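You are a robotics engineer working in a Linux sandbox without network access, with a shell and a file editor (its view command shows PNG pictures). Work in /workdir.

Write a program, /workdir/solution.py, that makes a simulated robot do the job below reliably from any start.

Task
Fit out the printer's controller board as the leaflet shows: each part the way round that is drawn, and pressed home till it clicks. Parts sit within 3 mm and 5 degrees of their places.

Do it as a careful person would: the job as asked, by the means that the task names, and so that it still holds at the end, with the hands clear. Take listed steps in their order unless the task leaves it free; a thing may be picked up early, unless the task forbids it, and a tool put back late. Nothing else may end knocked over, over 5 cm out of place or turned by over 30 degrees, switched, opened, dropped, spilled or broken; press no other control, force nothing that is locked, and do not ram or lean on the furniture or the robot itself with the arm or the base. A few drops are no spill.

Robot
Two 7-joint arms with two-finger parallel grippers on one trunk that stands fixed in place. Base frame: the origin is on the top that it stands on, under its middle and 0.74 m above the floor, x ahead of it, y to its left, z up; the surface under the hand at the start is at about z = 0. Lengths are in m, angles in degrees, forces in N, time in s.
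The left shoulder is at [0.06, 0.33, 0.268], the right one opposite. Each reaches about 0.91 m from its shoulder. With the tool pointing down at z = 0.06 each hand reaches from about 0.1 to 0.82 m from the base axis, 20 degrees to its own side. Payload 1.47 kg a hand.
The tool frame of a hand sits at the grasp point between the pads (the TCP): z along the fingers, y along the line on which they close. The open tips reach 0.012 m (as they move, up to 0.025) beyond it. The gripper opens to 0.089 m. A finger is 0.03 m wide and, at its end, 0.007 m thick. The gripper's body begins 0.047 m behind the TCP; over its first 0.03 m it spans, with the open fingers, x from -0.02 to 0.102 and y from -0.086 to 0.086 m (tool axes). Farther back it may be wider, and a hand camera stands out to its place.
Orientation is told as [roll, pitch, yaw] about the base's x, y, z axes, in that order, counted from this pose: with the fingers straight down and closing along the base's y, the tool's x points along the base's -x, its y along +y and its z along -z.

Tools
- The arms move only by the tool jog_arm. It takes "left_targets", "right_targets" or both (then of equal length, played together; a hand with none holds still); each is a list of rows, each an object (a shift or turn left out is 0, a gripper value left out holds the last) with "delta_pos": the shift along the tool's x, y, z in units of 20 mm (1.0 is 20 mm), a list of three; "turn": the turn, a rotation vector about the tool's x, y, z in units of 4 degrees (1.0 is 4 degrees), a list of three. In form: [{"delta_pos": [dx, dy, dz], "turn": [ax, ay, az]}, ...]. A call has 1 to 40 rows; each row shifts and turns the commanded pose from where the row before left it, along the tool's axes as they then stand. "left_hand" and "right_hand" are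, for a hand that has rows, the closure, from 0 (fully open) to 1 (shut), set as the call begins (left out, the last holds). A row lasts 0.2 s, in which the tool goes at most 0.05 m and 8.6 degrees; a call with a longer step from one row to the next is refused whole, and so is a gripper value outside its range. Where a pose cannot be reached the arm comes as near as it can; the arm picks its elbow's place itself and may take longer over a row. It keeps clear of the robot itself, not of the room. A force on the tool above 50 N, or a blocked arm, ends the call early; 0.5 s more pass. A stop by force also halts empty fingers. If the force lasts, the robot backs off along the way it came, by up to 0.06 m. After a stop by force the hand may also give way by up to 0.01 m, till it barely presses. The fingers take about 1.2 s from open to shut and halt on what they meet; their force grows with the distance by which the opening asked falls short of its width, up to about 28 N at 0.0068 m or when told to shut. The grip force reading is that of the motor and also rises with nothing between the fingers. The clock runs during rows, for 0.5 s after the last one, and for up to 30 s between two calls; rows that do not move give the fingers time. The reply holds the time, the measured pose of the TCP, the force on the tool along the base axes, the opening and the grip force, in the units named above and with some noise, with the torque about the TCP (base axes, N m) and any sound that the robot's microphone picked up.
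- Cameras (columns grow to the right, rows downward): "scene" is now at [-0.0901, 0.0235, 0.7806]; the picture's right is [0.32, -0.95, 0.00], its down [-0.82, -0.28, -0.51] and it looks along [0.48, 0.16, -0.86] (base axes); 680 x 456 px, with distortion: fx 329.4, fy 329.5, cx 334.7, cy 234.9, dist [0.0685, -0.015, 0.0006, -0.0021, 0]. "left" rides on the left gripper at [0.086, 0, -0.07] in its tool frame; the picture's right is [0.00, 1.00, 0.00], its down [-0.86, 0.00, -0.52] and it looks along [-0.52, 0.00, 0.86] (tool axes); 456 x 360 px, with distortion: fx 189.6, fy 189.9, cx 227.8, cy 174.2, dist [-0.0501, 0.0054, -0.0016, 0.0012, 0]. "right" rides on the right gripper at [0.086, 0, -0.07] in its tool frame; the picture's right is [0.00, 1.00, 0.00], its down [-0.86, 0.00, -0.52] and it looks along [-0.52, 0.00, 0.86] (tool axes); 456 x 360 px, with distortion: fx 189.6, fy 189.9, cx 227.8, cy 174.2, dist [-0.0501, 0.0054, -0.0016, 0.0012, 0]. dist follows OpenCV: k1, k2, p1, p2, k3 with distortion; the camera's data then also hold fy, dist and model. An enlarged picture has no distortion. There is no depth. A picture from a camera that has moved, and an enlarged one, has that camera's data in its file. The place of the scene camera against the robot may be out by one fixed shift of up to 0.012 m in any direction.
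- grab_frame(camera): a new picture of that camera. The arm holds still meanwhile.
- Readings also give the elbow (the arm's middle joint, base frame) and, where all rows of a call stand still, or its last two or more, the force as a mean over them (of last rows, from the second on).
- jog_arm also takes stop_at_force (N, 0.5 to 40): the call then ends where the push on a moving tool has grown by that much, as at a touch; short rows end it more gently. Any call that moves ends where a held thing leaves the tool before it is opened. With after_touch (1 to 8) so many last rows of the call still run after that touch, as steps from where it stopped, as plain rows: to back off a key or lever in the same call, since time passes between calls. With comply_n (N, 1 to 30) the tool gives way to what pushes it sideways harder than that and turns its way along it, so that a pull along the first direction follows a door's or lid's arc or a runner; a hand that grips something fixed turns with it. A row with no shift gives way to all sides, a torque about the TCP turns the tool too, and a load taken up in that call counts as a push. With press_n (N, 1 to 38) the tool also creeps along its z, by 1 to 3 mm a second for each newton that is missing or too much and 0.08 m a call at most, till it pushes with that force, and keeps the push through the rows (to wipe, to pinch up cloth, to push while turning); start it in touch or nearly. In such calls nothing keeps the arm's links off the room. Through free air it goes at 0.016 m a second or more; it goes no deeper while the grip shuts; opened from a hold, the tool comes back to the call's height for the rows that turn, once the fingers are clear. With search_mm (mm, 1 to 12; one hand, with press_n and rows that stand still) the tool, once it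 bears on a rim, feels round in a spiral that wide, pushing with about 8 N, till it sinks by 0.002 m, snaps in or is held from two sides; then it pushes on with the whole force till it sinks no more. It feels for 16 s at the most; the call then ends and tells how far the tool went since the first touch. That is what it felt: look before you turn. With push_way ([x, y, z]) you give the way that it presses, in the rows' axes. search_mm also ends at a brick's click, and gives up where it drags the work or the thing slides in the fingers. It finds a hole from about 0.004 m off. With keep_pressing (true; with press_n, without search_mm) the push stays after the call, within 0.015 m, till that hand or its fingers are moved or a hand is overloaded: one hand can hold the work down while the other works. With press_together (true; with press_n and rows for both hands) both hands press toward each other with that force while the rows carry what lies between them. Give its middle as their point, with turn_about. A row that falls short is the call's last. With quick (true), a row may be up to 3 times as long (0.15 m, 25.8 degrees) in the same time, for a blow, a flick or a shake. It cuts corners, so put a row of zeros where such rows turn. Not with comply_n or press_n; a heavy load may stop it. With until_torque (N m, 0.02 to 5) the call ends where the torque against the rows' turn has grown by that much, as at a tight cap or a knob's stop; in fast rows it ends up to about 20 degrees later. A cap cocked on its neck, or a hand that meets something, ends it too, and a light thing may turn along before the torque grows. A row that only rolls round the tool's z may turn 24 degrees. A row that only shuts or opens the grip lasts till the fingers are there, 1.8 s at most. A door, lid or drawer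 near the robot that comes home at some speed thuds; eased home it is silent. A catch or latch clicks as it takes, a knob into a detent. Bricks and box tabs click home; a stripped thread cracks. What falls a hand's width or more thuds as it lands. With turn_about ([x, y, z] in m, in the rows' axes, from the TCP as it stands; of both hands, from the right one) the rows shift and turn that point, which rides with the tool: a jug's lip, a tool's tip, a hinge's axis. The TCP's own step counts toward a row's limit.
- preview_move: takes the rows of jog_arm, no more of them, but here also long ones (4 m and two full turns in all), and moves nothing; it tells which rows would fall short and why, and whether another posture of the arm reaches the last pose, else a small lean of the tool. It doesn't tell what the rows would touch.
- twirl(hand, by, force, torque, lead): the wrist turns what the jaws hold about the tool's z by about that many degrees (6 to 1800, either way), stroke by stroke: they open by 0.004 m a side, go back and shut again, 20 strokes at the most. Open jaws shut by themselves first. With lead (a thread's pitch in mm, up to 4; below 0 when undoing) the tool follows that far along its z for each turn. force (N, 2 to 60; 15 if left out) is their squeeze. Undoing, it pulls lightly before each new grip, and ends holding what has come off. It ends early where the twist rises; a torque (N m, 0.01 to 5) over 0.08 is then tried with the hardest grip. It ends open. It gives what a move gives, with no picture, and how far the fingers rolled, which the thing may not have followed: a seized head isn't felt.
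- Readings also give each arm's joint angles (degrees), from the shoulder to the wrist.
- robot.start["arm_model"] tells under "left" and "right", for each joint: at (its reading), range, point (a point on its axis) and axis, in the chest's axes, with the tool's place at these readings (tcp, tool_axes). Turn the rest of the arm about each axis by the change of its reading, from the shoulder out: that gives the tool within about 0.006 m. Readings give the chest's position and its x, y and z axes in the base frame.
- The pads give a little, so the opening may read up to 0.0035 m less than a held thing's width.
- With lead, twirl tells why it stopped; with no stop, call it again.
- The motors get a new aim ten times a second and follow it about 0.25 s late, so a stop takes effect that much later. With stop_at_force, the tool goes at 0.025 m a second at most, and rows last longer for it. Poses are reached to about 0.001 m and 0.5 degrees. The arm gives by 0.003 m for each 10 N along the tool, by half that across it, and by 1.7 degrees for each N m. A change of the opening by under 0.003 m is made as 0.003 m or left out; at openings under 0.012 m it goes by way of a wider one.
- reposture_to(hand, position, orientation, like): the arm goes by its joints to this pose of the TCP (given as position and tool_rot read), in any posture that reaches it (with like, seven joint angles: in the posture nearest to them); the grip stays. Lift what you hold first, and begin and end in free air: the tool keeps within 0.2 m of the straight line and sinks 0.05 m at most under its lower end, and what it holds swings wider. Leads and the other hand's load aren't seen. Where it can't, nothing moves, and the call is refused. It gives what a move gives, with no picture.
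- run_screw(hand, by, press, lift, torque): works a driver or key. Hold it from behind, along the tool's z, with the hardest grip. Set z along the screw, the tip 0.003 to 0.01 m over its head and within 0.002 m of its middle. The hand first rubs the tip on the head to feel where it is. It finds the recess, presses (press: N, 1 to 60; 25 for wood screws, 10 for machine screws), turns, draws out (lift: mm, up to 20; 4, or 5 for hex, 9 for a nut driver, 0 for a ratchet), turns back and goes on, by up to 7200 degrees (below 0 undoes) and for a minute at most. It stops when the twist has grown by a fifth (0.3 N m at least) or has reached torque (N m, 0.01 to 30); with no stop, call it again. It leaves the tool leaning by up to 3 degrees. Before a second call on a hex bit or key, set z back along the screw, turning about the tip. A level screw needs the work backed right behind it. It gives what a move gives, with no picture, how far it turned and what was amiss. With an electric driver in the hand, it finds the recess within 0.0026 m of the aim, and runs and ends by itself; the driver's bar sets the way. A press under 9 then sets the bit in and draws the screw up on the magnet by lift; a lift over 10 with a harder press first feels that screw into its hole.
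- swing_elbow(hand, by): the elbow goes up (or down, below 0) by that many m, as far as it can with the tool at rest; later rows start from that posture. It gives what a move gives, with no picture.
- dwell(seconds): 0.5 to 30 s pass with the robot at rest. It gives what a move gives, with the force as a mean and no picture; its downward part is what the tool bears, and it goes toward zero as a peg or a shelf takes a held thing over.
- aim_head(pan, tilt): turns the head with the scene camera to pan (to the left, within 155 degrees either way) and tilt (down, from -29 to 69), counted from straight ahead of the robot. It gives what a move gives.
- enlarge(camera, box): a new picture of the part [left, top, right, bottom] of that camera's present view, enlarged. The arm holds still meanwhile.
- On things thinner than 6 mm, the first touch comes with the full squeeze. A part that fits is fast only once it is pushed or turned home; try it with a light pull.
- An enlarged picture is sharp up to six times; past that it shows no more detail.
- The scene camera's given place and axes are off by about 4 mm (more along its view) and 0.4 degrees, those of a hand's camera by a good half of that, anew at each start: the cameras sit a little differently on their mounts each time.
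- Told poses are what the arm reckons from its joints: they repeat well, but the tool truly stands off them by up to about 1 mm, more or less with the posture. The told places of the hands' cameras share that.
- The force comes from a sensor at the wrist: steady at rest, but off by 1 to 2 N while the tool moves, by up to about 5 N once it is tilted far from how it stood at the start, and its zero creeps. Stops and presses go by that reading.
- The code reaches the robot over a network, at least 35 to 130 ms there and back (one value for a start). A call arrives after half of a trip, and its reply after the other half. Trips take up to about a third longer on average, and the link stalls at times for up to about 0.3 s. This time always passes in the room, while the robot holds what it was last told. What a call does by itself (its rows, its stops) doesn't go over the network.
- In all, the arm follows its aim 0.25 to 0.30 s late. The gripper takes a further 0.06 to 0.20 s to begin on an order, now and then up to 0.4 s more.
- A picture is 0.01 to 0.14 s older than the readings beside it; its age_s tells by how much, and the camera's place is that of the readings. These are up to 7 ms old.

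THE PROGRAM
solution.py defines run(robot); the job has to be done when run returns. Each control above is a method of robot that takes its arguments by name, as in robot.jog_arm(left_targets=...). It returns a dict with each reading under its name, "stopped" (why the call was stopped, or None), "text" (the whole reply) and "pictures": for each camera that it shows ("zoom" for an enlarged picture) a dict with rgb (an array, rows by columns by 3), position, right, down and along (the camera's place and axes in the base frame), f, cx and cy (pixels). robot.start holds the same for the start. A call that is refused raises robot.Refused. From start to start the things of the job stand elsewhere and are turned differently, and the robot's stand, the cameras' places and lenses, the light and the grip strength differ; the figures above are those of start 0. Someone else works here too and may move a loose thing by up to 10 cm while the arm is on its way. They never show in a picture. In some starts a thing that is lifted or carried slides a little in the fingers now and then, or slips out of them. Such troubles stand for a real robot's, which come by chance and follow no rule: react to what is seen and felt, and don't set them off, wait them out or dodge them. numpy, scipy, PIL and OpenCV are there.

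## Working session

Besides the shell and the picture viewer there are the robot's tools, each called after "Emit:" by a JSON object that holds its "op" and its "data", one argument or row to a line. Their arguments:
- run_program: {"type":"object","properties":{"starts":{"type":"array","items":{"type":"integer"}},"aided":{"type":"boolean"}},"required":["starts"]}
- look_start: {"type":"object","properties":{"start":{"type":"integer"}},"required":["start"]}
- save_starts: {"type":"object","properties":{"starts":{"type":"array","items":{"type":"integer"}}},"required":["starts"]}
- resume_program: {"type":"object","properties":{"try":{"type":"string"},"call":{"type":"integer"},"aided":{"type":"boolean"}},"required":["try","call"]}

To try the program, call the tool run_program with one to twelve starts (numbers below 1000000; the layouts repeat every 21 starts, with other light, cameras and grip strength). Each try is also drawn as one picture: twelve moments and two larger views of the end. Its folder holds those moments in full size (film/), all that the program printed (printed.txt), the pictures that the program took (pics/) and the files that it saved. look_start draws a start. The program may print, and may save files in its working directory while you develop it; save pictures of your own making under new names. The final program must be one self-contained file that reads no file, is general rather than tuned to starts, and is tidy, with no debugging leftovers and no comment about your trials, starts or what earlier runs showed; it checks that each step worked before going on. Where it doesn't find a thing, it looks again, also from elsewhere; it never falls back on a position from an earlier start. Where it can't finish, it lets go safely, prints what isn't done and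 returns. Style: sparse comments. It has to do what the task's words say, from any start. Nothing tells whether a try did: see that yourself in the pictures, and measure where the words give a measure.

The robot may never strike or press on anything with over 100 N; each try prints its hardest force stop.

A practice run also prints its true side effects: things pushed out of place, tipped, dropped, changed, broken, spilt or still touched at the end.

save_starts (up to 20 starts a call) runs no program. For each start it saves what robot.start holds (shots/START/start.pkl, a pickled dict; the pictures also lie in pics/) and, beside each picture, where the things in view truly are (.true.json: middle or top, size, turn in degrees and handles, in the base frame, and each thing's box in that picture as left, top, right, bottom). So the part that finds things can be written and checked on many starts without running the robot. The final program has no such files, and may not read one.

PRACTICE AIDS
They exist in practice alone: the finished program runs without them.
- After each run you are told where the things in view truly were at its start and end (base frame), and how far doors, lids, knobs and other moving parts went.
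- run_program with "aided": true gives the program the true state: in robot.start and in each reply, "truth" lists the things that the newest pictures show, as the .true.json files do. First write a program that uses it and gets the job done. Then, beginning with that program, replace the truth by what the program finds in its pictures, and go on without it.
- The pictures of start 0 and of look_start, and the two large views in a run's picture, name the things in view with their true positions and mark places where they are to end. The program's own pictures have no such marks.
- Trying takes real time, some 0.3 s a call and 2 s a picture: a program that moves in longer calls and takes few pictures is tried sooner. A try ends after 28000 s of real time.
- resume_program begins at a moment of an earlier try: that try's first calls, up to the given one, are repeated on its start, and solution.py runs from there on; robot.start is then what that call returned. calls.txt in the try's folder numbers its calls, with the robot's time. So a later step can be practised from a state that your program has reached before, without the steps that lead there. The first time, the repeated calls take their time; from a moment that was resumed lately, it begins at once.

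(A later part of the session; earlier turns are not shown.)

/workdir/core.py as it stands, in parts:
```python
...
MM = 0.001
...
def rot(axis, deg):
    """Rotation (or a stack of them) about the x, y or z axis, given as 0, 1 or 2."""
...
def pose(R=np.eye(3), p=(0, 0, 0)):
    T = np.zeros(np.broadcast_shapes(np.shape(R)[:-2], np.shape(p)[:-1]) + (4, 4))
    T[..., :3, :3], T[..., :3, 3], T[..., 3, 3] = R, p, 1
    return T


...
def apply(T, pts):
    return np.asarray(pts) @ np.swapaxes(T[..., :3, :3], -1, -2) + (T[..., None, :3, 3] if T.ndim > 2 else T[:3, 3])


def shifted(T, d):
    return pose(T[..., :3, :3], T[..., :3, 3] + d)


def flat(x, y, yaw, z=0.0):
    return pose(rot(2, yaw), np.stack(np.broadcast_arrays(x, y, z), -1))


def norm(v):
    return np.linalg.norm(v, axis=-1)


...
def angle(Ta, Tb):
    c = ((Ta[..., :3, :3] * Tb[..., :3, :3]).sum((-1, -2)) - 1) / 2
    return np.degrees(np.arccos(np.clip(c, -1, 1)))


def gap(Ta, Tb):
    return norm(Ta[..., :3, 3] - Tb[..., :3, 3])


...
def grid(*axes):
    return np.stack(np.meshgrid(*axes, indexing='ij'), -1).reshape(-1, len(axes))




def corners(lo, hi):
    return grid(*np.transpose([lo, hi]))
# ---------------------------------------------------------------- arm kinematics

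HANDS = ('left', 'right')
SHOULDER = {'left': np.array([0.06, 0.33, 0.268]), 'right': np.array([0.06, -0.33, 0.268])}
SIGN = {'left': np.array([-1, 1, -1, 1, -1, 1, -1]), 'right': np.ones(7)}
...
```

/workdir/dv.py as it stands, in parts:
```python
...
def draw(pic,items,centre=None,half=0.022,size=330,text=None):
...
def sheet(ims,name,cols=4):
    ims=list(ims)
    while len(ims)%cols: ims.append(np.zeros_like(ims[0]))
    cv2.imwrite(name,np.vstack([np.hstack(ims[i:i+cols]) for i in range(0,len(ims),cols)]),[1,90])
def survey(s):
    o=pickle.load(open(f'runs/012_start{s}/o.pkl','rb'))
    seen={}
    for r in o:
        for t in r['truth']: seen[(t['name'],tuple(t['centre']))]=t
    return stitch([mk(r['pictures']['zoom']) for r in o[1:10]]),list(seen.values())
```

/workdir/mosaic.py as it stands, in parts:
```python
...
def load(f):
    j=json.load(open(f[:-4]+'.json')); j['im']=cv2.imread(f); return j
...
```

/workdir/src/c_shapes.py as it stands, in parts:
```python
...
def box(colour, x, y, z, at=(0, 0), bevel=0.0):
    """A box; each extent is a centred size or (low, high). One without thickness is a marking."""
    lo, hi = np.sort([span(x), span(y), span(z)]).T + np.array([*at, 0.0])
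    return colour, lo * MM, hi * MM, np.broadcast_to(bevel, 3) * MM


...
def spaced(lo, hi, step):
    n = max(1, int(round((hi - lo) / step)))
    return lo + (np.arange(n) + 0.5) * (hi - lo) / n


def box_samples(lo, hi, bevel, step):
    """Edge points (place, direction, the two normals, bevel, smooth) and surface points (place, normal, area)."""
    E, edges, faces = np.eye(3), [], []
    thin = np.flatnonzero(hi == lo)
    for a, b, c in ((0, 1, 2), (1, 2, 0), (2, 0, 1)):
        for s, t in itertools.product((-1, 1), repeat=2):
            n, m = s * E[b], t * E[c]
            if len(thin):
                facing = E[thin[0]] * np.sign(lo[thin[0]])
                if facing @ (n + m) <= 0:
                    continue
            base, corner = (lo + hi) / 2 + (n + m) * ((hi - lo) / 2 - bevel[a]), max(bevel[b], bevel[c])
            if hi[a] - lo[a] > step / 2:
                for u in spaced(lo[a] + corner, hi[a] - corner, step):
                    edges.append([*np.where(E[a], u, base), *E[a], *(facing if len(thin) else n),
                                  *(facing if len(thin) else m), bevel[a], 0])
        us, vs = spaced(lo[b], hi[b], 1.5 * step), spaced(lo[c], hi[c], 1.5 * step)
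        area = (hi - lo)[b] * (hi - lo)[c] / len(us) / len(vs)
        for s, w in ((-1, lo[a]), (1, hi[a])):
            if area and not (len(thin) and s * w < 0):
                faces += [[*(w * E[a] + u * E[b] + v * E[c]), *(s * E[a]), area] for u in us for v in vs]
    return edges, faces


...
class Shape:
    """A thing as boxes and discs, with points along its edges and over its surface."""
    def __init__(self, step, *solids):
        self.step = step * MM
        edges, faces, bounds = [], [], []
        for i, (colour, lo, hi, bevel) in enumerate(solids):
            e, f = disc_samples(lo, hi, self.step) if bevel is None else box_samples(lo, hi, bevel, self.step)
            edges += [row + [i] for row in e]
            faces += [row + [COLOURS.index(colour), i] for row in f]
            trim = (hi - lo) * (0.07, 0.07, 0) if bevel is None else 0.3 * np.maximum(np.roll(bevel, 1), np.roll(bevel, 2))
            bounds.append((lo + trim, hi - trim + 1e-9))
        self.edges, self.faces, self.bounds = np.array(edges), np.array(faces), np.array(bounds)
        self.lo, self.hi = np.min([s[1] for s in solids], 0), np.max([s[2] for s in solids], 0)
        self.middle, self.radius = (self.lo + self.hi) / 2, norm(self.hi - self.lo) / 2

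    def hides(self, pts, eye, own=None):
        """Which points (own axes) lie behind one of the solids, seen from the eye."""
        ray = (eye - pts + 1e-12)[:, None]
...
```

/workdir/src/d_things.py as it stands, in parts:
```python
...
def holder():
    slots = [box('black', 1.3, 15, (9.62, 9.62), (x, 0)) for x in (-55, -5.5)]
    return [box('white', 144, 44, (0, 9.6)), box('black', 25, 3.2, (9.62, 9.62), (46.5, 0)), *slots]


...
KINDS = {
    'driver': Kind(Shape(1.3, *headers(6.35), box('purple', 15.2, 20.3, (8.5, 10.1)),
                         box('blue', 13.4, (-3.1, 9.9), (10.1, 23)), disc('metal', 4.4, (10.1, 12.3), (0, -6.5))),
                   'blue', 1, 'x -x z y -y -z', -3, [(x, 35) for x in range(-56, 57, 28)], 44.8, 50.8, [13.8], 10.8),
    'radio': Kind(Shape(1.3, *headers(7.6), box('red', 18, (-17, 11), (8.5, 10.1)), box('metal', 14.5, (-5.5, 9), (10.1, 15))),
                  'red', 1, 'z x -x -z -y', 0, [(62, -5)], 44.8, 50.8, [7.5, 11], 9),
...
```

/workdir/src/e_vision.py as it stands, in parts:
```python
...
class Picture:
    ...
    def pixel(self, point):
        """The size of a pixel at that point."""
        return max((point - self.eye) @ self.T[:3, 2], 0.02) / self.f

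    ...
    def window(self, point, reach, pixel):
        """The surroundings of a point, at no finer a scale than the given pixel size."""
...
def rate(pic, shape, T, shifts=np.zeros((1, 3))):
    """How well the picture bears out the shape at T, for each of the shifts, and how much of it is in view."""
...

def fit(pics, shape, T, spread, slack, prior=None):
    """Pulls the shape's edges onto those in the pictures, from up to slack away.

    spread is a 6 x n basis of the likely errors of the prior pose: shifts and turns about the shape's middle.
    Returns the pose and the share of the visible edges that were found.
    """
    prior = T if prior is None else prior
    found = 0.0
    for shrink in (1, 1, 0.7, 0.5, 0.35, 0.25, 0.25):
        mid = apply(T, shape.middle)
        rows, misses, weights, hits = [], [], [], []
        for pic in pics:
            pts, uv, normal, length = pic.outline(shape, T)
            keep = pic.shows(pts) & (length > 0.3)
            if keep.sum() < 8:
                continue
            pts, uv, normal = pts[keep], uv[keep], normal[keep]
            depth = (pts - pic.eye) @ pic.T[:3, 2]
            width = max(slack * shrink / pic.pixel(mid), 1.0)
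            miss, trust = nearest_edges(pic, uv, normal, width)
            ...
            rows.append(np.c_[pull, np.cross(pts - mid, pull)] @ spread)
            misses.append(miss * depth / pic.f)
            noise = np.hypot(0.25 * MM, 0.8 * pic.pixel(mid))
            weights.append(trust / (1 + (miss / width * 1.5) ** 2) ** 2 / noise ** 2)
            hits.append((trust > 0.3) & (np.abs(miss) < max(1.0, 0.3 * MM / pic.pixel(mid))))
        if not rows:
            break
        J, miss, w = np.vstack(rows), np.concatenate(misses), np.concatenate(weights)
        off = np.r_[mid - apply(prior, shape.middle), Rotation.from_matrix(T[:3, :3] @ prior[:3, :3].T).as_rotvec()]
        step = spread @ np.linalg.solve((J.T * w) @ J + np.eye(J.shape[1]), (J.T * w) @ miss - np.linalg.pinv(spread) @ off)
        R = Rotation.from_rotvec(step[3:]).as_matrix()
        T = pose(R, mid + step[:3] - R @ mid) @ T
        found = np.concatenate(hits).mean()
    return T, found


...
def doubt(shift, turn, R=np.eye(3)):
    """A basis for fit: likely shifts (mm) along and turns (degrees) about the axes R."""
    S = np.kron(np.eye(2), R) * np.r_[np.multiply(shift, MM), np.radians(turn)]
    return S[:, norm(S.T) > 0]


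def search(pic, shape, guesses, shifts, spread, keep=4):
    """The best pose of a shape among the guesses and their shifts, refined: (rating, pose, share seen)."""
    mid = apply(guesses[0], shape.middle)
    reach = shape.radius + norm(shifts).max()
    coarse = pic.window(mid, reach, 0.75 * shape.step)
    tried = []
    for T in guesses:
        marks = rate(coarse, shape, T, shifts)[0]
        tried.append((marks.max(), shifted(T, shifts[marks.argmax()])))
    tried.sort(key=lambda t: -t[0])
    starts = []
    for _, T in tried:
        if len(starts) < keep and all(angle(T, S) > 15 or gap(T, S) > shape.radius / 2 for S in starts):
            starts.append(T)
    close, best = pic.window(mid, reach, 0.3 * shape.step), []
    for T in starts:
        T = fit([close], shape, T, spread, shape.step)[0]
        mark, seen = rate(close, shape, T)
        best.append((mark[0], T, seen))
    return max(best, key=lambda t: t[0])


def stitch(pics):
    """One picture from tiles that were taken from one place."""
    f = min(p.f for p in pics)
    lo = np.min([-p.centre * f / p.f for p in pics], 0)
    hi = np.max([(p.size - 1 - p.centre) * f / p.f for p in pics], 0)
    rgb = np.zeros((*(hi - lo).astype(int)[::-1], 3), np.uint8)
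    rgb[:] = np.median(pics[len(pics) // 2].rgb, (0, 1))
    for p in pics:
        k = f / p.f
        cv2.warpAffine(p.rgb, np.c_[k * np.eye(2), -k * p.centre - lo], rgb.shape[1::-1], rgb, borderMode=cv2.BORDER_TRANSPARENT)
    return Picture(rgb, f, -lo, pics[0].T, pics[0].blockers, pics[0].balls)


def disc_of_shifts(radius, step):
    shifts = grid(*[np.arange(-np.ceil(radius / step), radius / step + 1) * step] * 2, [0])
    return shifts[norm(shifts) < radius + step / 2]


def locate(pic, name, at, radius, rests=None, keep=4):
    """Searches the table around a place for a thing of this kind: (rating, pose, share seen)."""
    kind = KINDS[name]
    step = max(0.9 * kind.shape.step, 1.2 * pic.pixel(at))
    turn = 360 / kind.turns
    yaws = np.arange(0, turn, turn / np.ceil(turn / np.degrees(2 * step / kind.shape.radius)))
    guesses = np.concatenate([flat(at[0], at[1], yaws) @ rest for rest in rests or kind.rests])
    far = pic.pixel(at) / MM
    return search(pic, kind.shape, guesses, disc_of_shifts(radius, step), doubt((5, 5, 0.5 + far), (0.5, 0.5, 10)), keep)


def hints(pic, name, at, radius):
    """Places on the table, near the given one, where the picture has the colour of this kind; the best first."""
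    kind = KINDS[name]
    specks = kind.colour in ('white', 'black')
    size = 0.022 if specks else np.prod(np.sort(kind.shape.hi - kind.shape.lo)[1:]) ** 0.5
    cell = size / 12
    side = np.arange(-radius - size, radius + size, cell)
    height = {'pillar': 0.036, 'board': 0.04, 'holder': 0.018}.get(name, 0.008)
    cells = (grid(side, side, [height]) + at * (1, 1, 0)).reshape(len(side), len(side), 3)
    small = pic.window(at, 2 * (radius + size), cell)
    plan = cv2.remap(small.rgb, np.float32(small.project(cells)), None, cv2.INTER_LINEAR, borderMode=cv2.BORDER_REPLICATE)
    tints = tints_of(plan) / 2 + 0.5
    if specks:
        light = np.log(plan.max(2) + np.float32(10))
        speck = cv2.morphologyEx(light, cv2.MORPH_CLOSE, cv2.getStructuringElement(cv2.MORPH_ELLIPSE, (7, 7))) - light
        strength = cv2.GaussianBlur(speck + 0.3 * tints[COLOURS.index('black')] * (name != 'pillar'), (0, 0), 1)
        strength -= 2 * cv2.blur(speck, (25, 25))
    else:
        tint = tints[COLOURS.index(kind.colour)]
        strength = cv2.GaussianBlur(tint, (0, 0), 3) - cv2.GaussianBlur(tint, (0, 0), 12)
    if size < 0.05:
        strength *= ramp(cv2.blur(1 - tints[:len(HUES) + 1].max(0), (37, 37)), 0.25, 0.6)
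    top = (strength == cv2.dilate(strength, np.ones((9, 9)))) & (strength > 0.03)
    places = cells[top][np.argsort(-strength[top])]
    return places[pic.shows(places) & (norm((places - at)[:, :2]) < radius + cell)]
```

View /workdir/tmp/a.jpg

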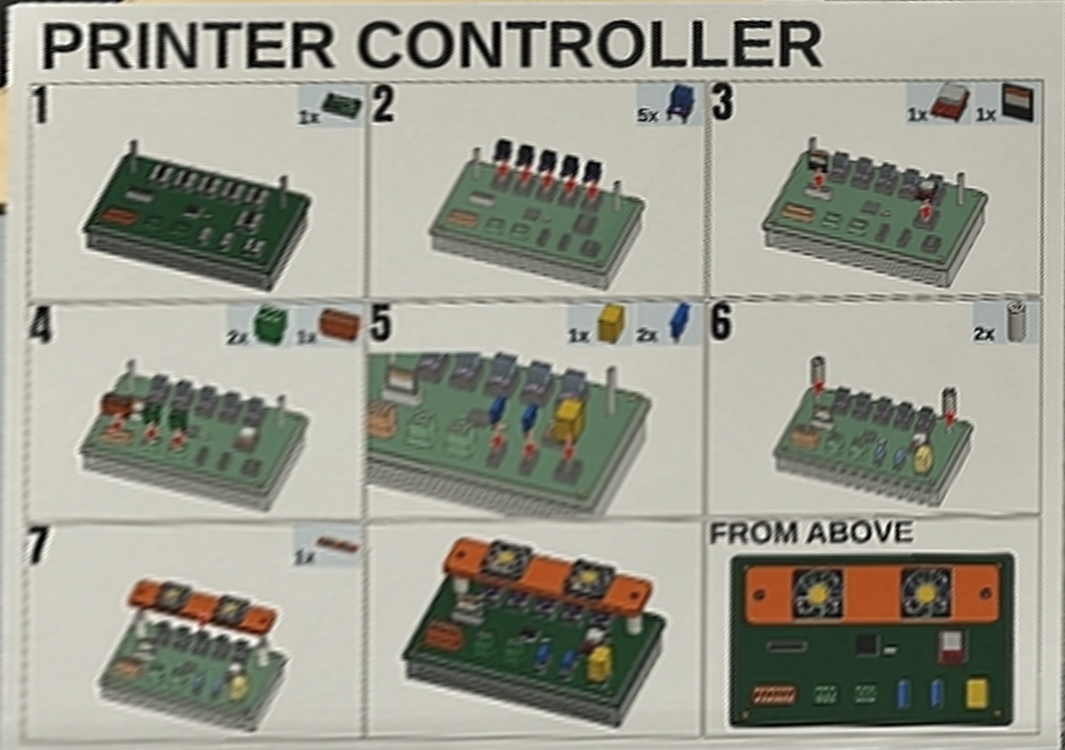

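View /workdir/tmp/mos1.jpg

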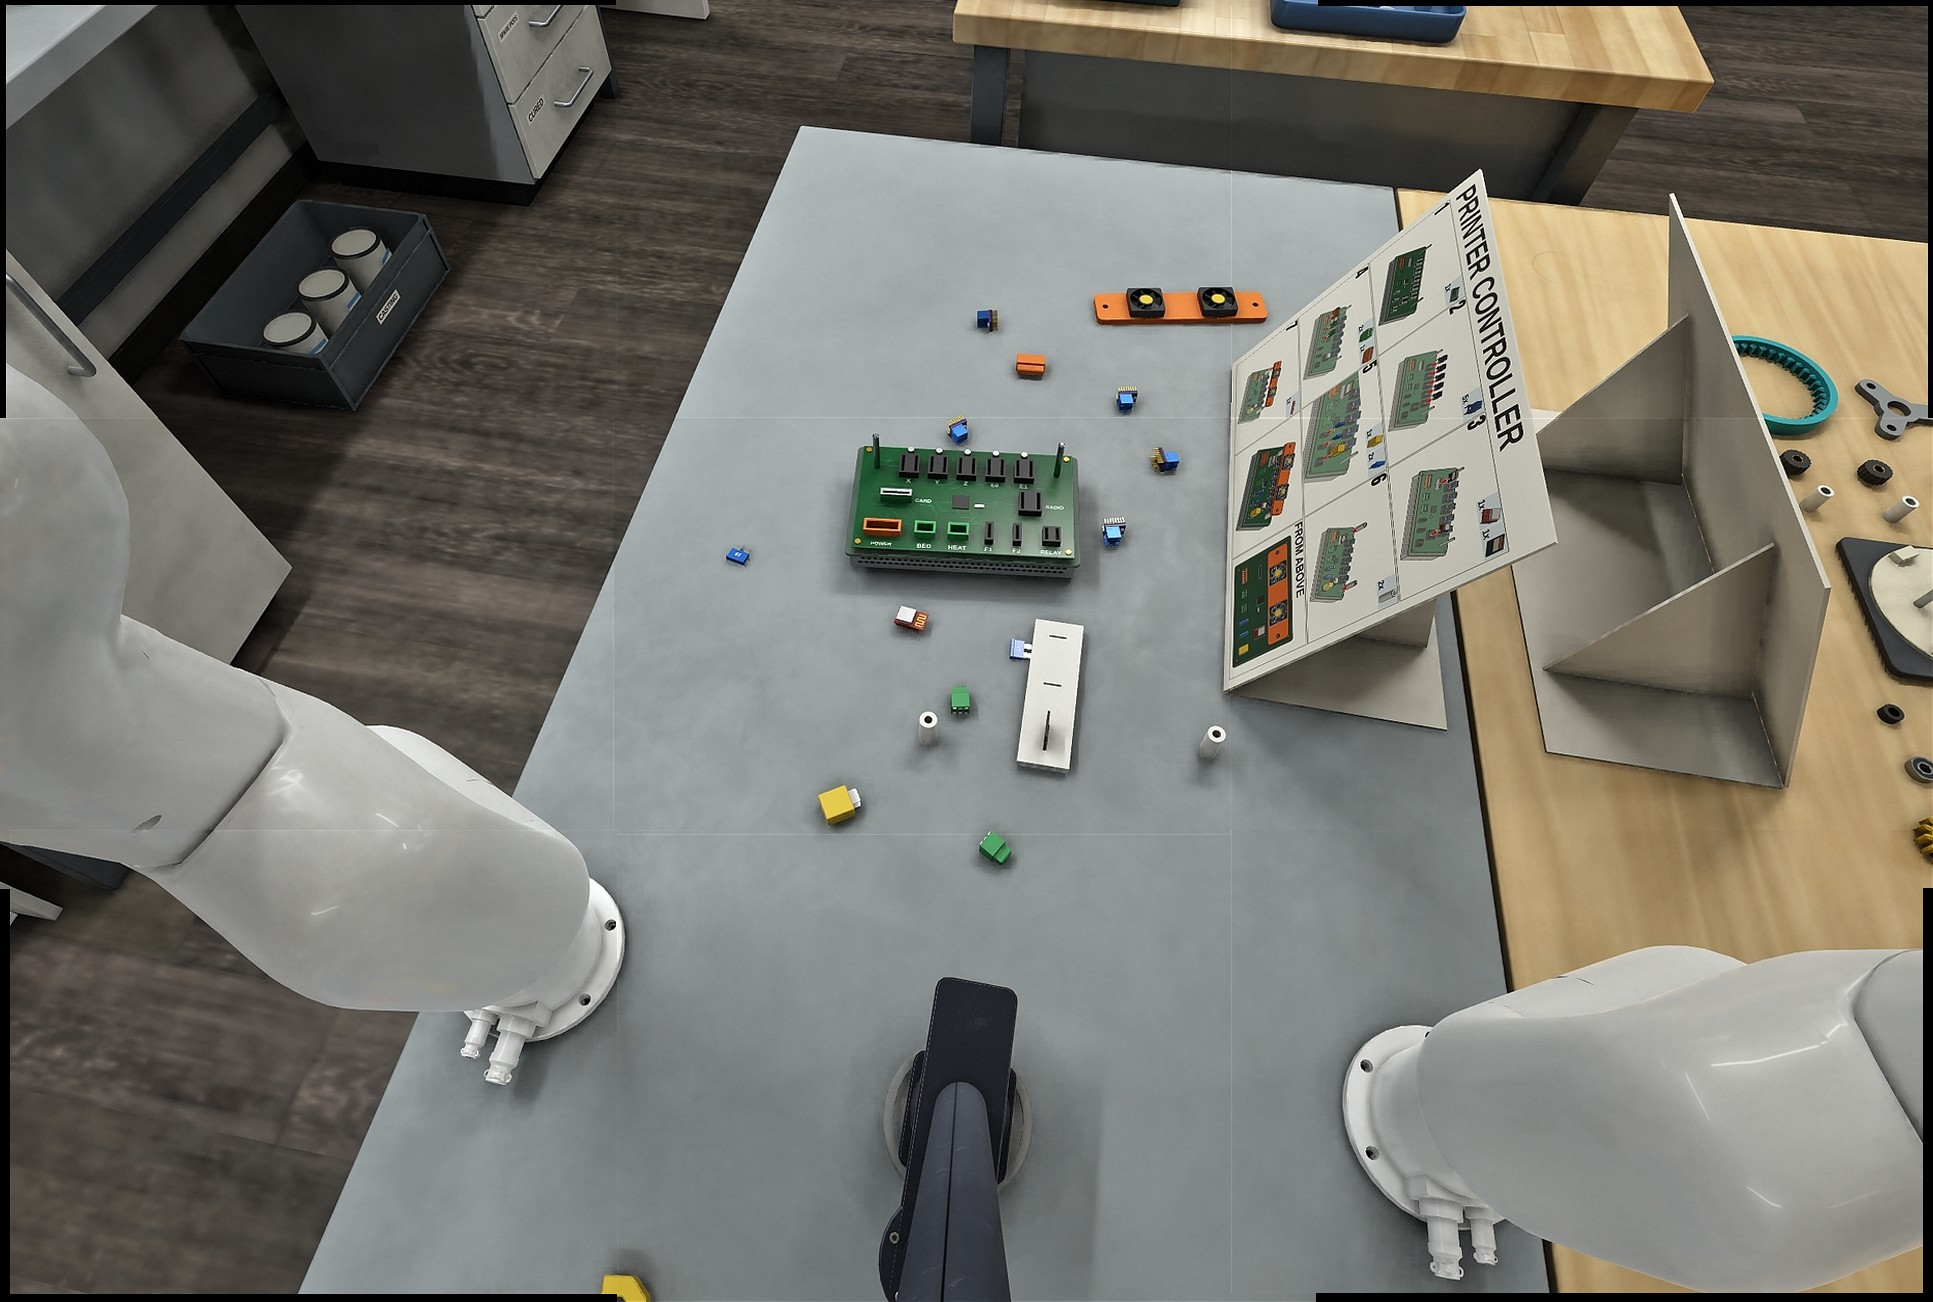

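```bash
cd /workdir && python - <<'E'
import json,glob,numpy as np
S={'L':np.array([.06,.33]),'R':np.array([.06,-.33])}
for s in range(20):
    th={}
    for f in glob.glob(f'shots/{s}/pics/*.true.json'):
        for t in json.load(open(f))['things']: th[(t['name'],tuple(t['centre']))]=t
    th=list(th.values())
    b=[t for t in th if t['name']=='controller board']
    out=f"{s:2d} "
    if b:
        c=np.array(b[0]['centre'][:2]); out+=f"board {c} yaw {b[0]['yaw']:5.0f} L{np.linalg.norm(c-S['L']):.2f} R{np.linalg.norm(c-S['R']):.2f} "
    far=sorted([(min(np.linalg.norm(np.array(t['centre'][:2])-v) for v in S.values()),t['name']) for t in th],reverse=True)
    out+=' far '+' '.join(f"{d:.2f}{n.split()[-1][:4]}" for d,n in far[:4])+' near '+' '.join(f"{d:.2f}{n.split()[-1][:4]}" for d,n in far[-2:])+f' n={len(th)}'
    print(out)
E
```

```text
 0 board [0.267 0.364] yaw   119 L0.21 R0.72  far 0.64driv 0.61driv 0.50term 0.45driv near 0.16pill 0.14pill n=16
 1 board [0.525 0.075] yaw   -84 L0.53 R0.62  far 0.80driv 0.76term 0.71driv 0.63driv near 0.31pill 0.25rela n=16
 2 board [0.565 0.089] yaw    93 L0.56 R0.66  far 0.73driv 0.71term 0.69driv 0.68pill near 0.35term 0.24fuse n=16
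 3 board [0.34 0.27] yaw  -134 L0.29 R0.66  far 0.66driv 0.66term 0.57driv 0.51fuse near 0.28term 0.22rela n=16
 4 board [0.408 0.215] yaw   -25 L0.37 R0.65  far 0.55driv 0.49driv 0.47driv 0.46driv near 0.21fuse 0.19term n=16
 5 board [0.283 0.252] yaw  -117 L0.24 R0.62  far 0.63driv 0.61driv 0.48fuse 0.43rela near 0.24boar 0.16term n=16
 6 board [ 0.358 -0.14 ] yaw  -177 L0.56 R0.35  far 0.41pill 0.39term 0.37rela 0.36term near 0.14pill 0.12term n=16
 7 board [0.365 0.242] yaw  -135 L0.32 R0.65  far 0.52driv 0.45fuse 0.44term 0.43term near 0.22fuse 0.14rela n=16
 8 board [0.345 0.203] yaw  -131 L0.31 R0.60  far 0.53term 0.46driv 0.44driv 0.43driv near 0.18fuse 0.15fuse n=16
 9 board [ 0.171 -0.131] yaw   170 L0.47 R0.23  far 0.48driv 0.38pill 0.37driv 0.34term near 0.13fuse 0.11term n=16
10 board [0.41  0.296] yaw  -139 L0.35 R0.72  far 0.59term 0.56pill 0.50driv 0.49driv near 0.23driv 0.20pill n=16
11 board [0.362 0.458] yaw   135 L0.33 R0.84  far 0.55term 0.49driv 0.48driv 0.43driv near 0.17fuse 0.14rela n=16
12 board [0.464 0.572] yaw   114 L0.47 R0.99  far 0.59term 0.49driv 0.47boar 0.45driv near 0.22rela 0.19modu n=16
13 board [0.351 0.411] yaw     2 L0.30 R0.80  far 0.64driv 0.57driv 0.50term 0.47term near 0.20pill 0.18fuse n=16
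14 board [0.278 0.19 ] yaw  -135 L0.26 R0.56  far 0.48fuse 0.45driv 0.45driv 0.40term near 0.19term 0.17driv n=16
15 board [0.403 0.276] yaw  -135 L0.35 R0.70  far 0.59driv 0.56pill 0.51driv 0.50driv near 0.22fuse 0.20term n=16
16 board [0.34  0.281] yaw  -127 L0.28 R0.67  far 0.60driv 0.57driv 0.46driv 0.42pill near 0.15rela 0.14fuse n=16
17 board [0.258 0.168] yaw    43 L0.26 R0.54  far 0.56driv 0.48driv 0.44pill 0.41driv near 0.17pill 0.14fuse n=16
18 board [0.335 0.347] yaw   126 L0.28 R0.73  far 0.68driv 0.46driv 0.45term 0.43rela near 0.15pill 0.13driv n=16
19 board [0.402 0.296] yaw  -135 L0.34 R0.71  far 0.72driv 0.56driv 0.53term 0.51driv near 0.22driv 0.17rela n=16
```

```bash
cd /workdir && python - <<'E'
import re
s=open('src/c_shapes.py').read()
s=s.replace("us, vs = spaced(lo[b], hi[b], 1.5 * step), spaced(lo[c], hi[c], 1.5 * step)",
 "us, vs = (spaced(lo[i], hi[i], max(1.5 * step, (hi - lo)[i] / 14)) for i in (b, c))")
s=s.replace("""norm(self.hi - self.lo) / 2

    def hides""","""norm(self.hi - self.lo) / 2
        self.rough = Shape(self.radius / 14 / MM, *solids) if self.radius > 20 * self.step else self

    def hides""")
open('src/c_shapes.py','w').write(s)
s=open('src/e_vision.py').read()
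a=s.index('def search('); b=s.index('def stitch(')
s=s[:a]+'''def shortlist(pic, shape, guesses, shifts, keep):
    """The best few distinct poses among the guesses and their shifts."""
    view = pic.window(apply(guesses[0], shape.middle), shape.radius + norm(shifts).max(), 0.75 * shape.step)
    tried, best = [], []
    for T in guesses:
        marks = rate(view, shape, T, shifts)[0]
        tried.append((marks.max(), shifted(T, shifts[marks.argmax()])))
    for _, T in sorted(tried, key=lambda t: -t[0]):
        if len(best) < keep and all(angle(T, S) > 15 or gap(T, S) > shape.radius / 2 for S in best):
            best.append(T)
    return best


def refine(pic, shape, T, spread):
    """The pose fitted to the picture: (rating, pose, share seen)."""
    view = pic.window(apply(T, shape.middle), shape.radius + 3 * shape.step, 0.3 * shape.step)
    T = fit([(view, shape)], T, spread, shape.step)[0]
    mark, seen = rate(view, shape, T)
    return mark[0], T, seen


def spun(T, shape, yaws):
    """The pose turned about the upright through the shape's middle."""
    mid = apply(T, shape.middle)
    return pose(rot(2, np.array(yaws, float)), mid) @ shifted(T, -mid)


'''+s[b:]
a=s.index('def locate('); b=s.index('def hints(')
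s=s[:a]+'''def locate(pic, kind, at, radius, rests=None, keep=4):
    """Searches the table around a place for a thing of this kind: (rating, pose, share seen)."""
    shape, turn = kind.shape, 360 / kind.turns
    step = max(0.9 * shape.rough.step, 1.2 * pic.pixel(at))
    yaws = np.linspace(0, turn, int(turn / np.degrees(2 * step / shape.radius)) + 1, endpoint=False)
    guesses = np.concatenate([flat(at[0], at[1], yaws, at[2]) @ rest for rest in rests or kind.rests])
    starts = shortlist(pic, shape.rough, guesses, disc_of_shifts(radius, step), keep)
    if shape.rough is not shape:
        near = disc_of_shifts(1.2 * step, 0.9 * shape.step)
        starts = [shortlist(pic, shape, spun(T, shape, (-5, -2.5, 0, 2.5, 5)), near, 1)[0] for T in starts]
    spread = doubt((5, 5, 0.5 + pic.pixel(at) / MM), (0.5, 0.5, 10))
    return max((refine(pic, shape, T, spread) for T in starts), key=lambda t: t[0])


'''+s[b:]
s=s.replace('''def fit(pics, shape, T, spread, slack, prior=None):
    """Pulls the shape's edges onto those in the pictures, from up to slack away.
''','''def fit(views, T, spread, slack, prior=None):
    """Pulls a shape's edges onto those in the pictures, from up to slack away; views are (picture, shape).
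''')
s=s.replace('''    prior = T if prior is None else prior
    found = 0.0
    for shrink in (1, 1, 0.7, 0.5, 0.35, 0.25, 0.25):
        mid = apply(T, shape.middle)
        rows, misses, weights, hits = [], [], [], []
        for pic in pics:''','''    prior = T if prior is None else prior
    pivot, found = views[0][1].middle, 0.0
    for shrink in (1, 1, 0.7, 0.5, 0.35, 0.25, 0.25):
        mid = apply(T, pivot)
        rows, misses, weights, hits = [], [], [], []
        for pic, shape in views:''')
s=s.replace("off = np.r_[mid - apply(prior, shape.middle),","off = np.r_[mid - apply(prior, pivot),")
open('src/e_vision.py','w').write(s)
s=open('src/a_head.py').read()
open('src/a_head.py','w').write(s.replace("\n\n\n\n\ndef corners","\n\n\ndef corners").rstrip()+'\n\n\n')
s=open('src/b_kin.py').read(); open('src/b_kin.py','w').write(s.rstrip()+'\n')
s=open('src/d_things.py').read()
s=s.replace("""    return [box('white', 144, 44, (0, 9.6)), box('black', 25, 3.2, (9.62, 9.62), (46.5, 0)), *slots]""",
"""    return [box('white', 144, 44, (0, 9.6)), box('black', 24, 2.1, (9.6, 36), (46.5, 0)), *slots]""")
open('src/d_things.py','w').write(s.rstrip()+'\n')
E
cat > build.py <<'E'
import glob,sys,re
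src=''.join(open(f).read() for f in sorted(glob.glob('/workdir/src/*.py')))
dev=open('/workdir/devhead.py').read()
open('/workdir/core.py','w').write(src+dev)
if len(sys.argv)>1:
    if sys.argv[1]=='final':
        out=''.join(l for l in src.splitlines(True) if not l.rstrip().endswith('#D'))
    else:
        out=src+dev+''.join(open(f).read() for f in sys.argv[1:] if f!='dev')
    open('/workdir/solution.py','w').write(out)
E
echo "" > devhead.py
cat > t9.py <<'E'
from dv import *
import sys
C=np.array([0.4,0.05,0]); ims=[]
for s in map(int,sys.argv[1:]):
    pic,tr=survey(s); t=time.time(); out=[]
    res=[locate(pic,KINDS['leaflet'],np.array([x,y,0]),0.15,keep=1) for x,y in grid(np.arange(0.3,0.8,0.2),np.arange(-0.4,0.5,0.2))]
    m,T,seen=max(res,key=lambda r:r[0]); pic.blockers.append((KINDS['leaflet'].shape,T)); out.append(f'leaf {m:.2f} {time.time()-t:.0f}s'); t=time.time()
    items=[(KINDS['leaflet'].shape,T)]
    for name,n,rad in (('board',3,0.09),('bridge',4,0.08),('holder',12,0.062)):
        K=KINDS[name]; H=hints(pic,name,C,0.7)[:n]
        if name=='holder': H=[h for h in hints(pic,name,C,0.7) if all(norm(h[:2]-apply(T,sh.middle)[:2])>0.1 for sh,T in items[1:])][:n]
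        res=[locate(pic,K,h*(1,1,0),rad,K.rests[:1],keep=2) for h in H]
        o=np.argsort([-r[0] for r in res]); m,T,seen=res[o[0]]; items.append((K.shape,T)); 
        far=[res[i][0] for i in o if gap(res[i][1],T)>0.05]
        out.append(f'{name} {m:.2f} (h{o[0]}, nx {far[0] if far else 0:.2f}, sn {seen:.2f}) {T[:2,3].round(2)} {time.time()-t:.0f}s'); t=time.time()
        if name!='holder': pic.blockers.append((K.shape,T))
    print(s,*out,sep=' | ',flush=True); pic.blockers=[]
    ims+=[draw(pic,[it],half=0.12,size=220) for it in items[1:]]
sheet(ims,f'tmp/a{sys.argv[1]}.jpg',9)
E
python build.py; export OMP_NUM_THREADS=1 OPENBLAS_NUM_THREADS=1; (python t9.py 0 1 2 4 6 9 > tmp/o1 2>&1 & python t9.py 11 12 13 14 18 19 > tmp/o2 2>&1; wait); cat tmp/o1 tmp/o2; python -c "
import cv2,numpy as np
cv2.imwrite('tmp/a.jpg',np.vstack([cv2.imread('tmp/a0.jpg'),cv2.imread('tmp/a11.jpg')]))"
```

```text
0 | leaf 1.48 9s | board 1.58 (h0, nx -0.47, sn 1.00) [0.27 0.36] 4s | bridge 1.07 (h0, nx 0.06, sn 0.97) [0.72 0.3 ] 2s | holder 0.42 (h5, nx 0.32, sn 0.81) [-0.02  0.3 ] 7s
1 | leaf 1.27 8s | board 1.99 (h0, nx 0.00, sn 1.00) [0.52 0.08] 2s | bridge 1.13 (h1, nx -0.10, sn 1.00) [ 0.88 -0.12] 1s | holder 0.52 (h8, nx 0.34, sn 1.00) [ 0.16 -0.44] 5s
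2 | leaf 1.43 6s | board 2.07 (h0, nx 0.00, sn 1.00) [0.56 0.09] 2s | bridge 1.16 (h0, nx -0.04, sn 1.00) [0.85 0.04] 2s | holder 0.40 (h6, nx 0.34, sn 1.00) [ 0.16 -0.45] 6s
4 | leaf 1.47 8s | board 0.16 (h0, nx 0.00, sn 0.45) [0.57 0.03] 1s | bridge 1.05 (h0, nx 0.04, sn 1.00) [0.69 0.34] 2s | holder 0.58 (h3, nx 0.48, sn 1.00) [0.32 0.01] 7s
6 | leaf 1.57 7s | board 2.38 (h0, nx -0.13, sn 1.00) [ 0.35 -0.15] 3s | bridge 1.13 (h2, nx 0.02, sn 1.00) [0.45 0.21] 2s | holder 1.12 (h1, nx 0.37, sn 1.00) [ 0.35 -0.33] 7s
9 | leaf 1.63 7s | board 2.45 (h0, nx -0.49, sn 1.00) [ 0.17 -0.13] 3s | bridge 1.21 (h3, nx 0.15, sn 1.00) [0.38 0.16] 2s | holder 1.20 (h0, nx 0.31, sn 1.00) [ 0.33 -0.39] 5s
11 | leaf 1.44 9s | board 1.96 (h0, nx 0.00, sn 1.00) [0.36 0.46] 2s | bridge 0.98 (h0, nx -0.00, sn 0.93) [0.79 0.42] 2s | holder 0.52 (h5, nx 0.43, sn 1.00) [0.33 0.15] 6s
12 | leaf 1.53 8s | board 2.03 (h0, nx -0.96, sn 1.00) [0.46 0.58] 3s | bridge 1.00 (h1, nx -0.10, sn 1.00) [0.72 0.36] 2s | holder 0.57 (h5, nx 0.43, sn 1.00) [0.39 0.13] 5s
13 | leaf 1.47 9s | board 2.47 (h0, nx 0.32, sn 1.00) [0.36 0.41] 4s | bridge 1.08 (h0, nx 0.19, sn 1.00) [0.69 0.39] 2s | holder 0.40 (h10, nx 0.37, sn 1.00) [ 0.11 -0.33] 7s
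14 | leaf 1.46 8s | board -0.44 (h0, nx -1.06, sn 1.00) [0.24 0.16] 4s | bridge 0.99 (h0, nx 0.03, sn 1.00) [0.51 0.25] 2s | holder 0.29 (h2, nx 0.23, sn 1.00) [0.03 0.28] 6s
18 | leaf 1.53 7s | board 1.40 (h0, nx 0.24, sn 1.00) [0.33 0.34] 6s | bridge 1.09 (h1, nx -0.00, sn 1.00) [0.67 0.34] 2s | holder 0.57 (h9, nx 0.39, sn 1.00) [ 0.09 -0.33] 6s
19 | leaf 1.54 8s | board 1.75 (h0, nx 0.00, sn 1.00) [0.4 0.3] 2s | bridge 1.06 (h1, nx 0.10, sn 1.00) [0.57 0.6 ] 1s | holder 1.08 (h11, nx 0.58, sn 1.00) [0.35 0.03] 6s
```

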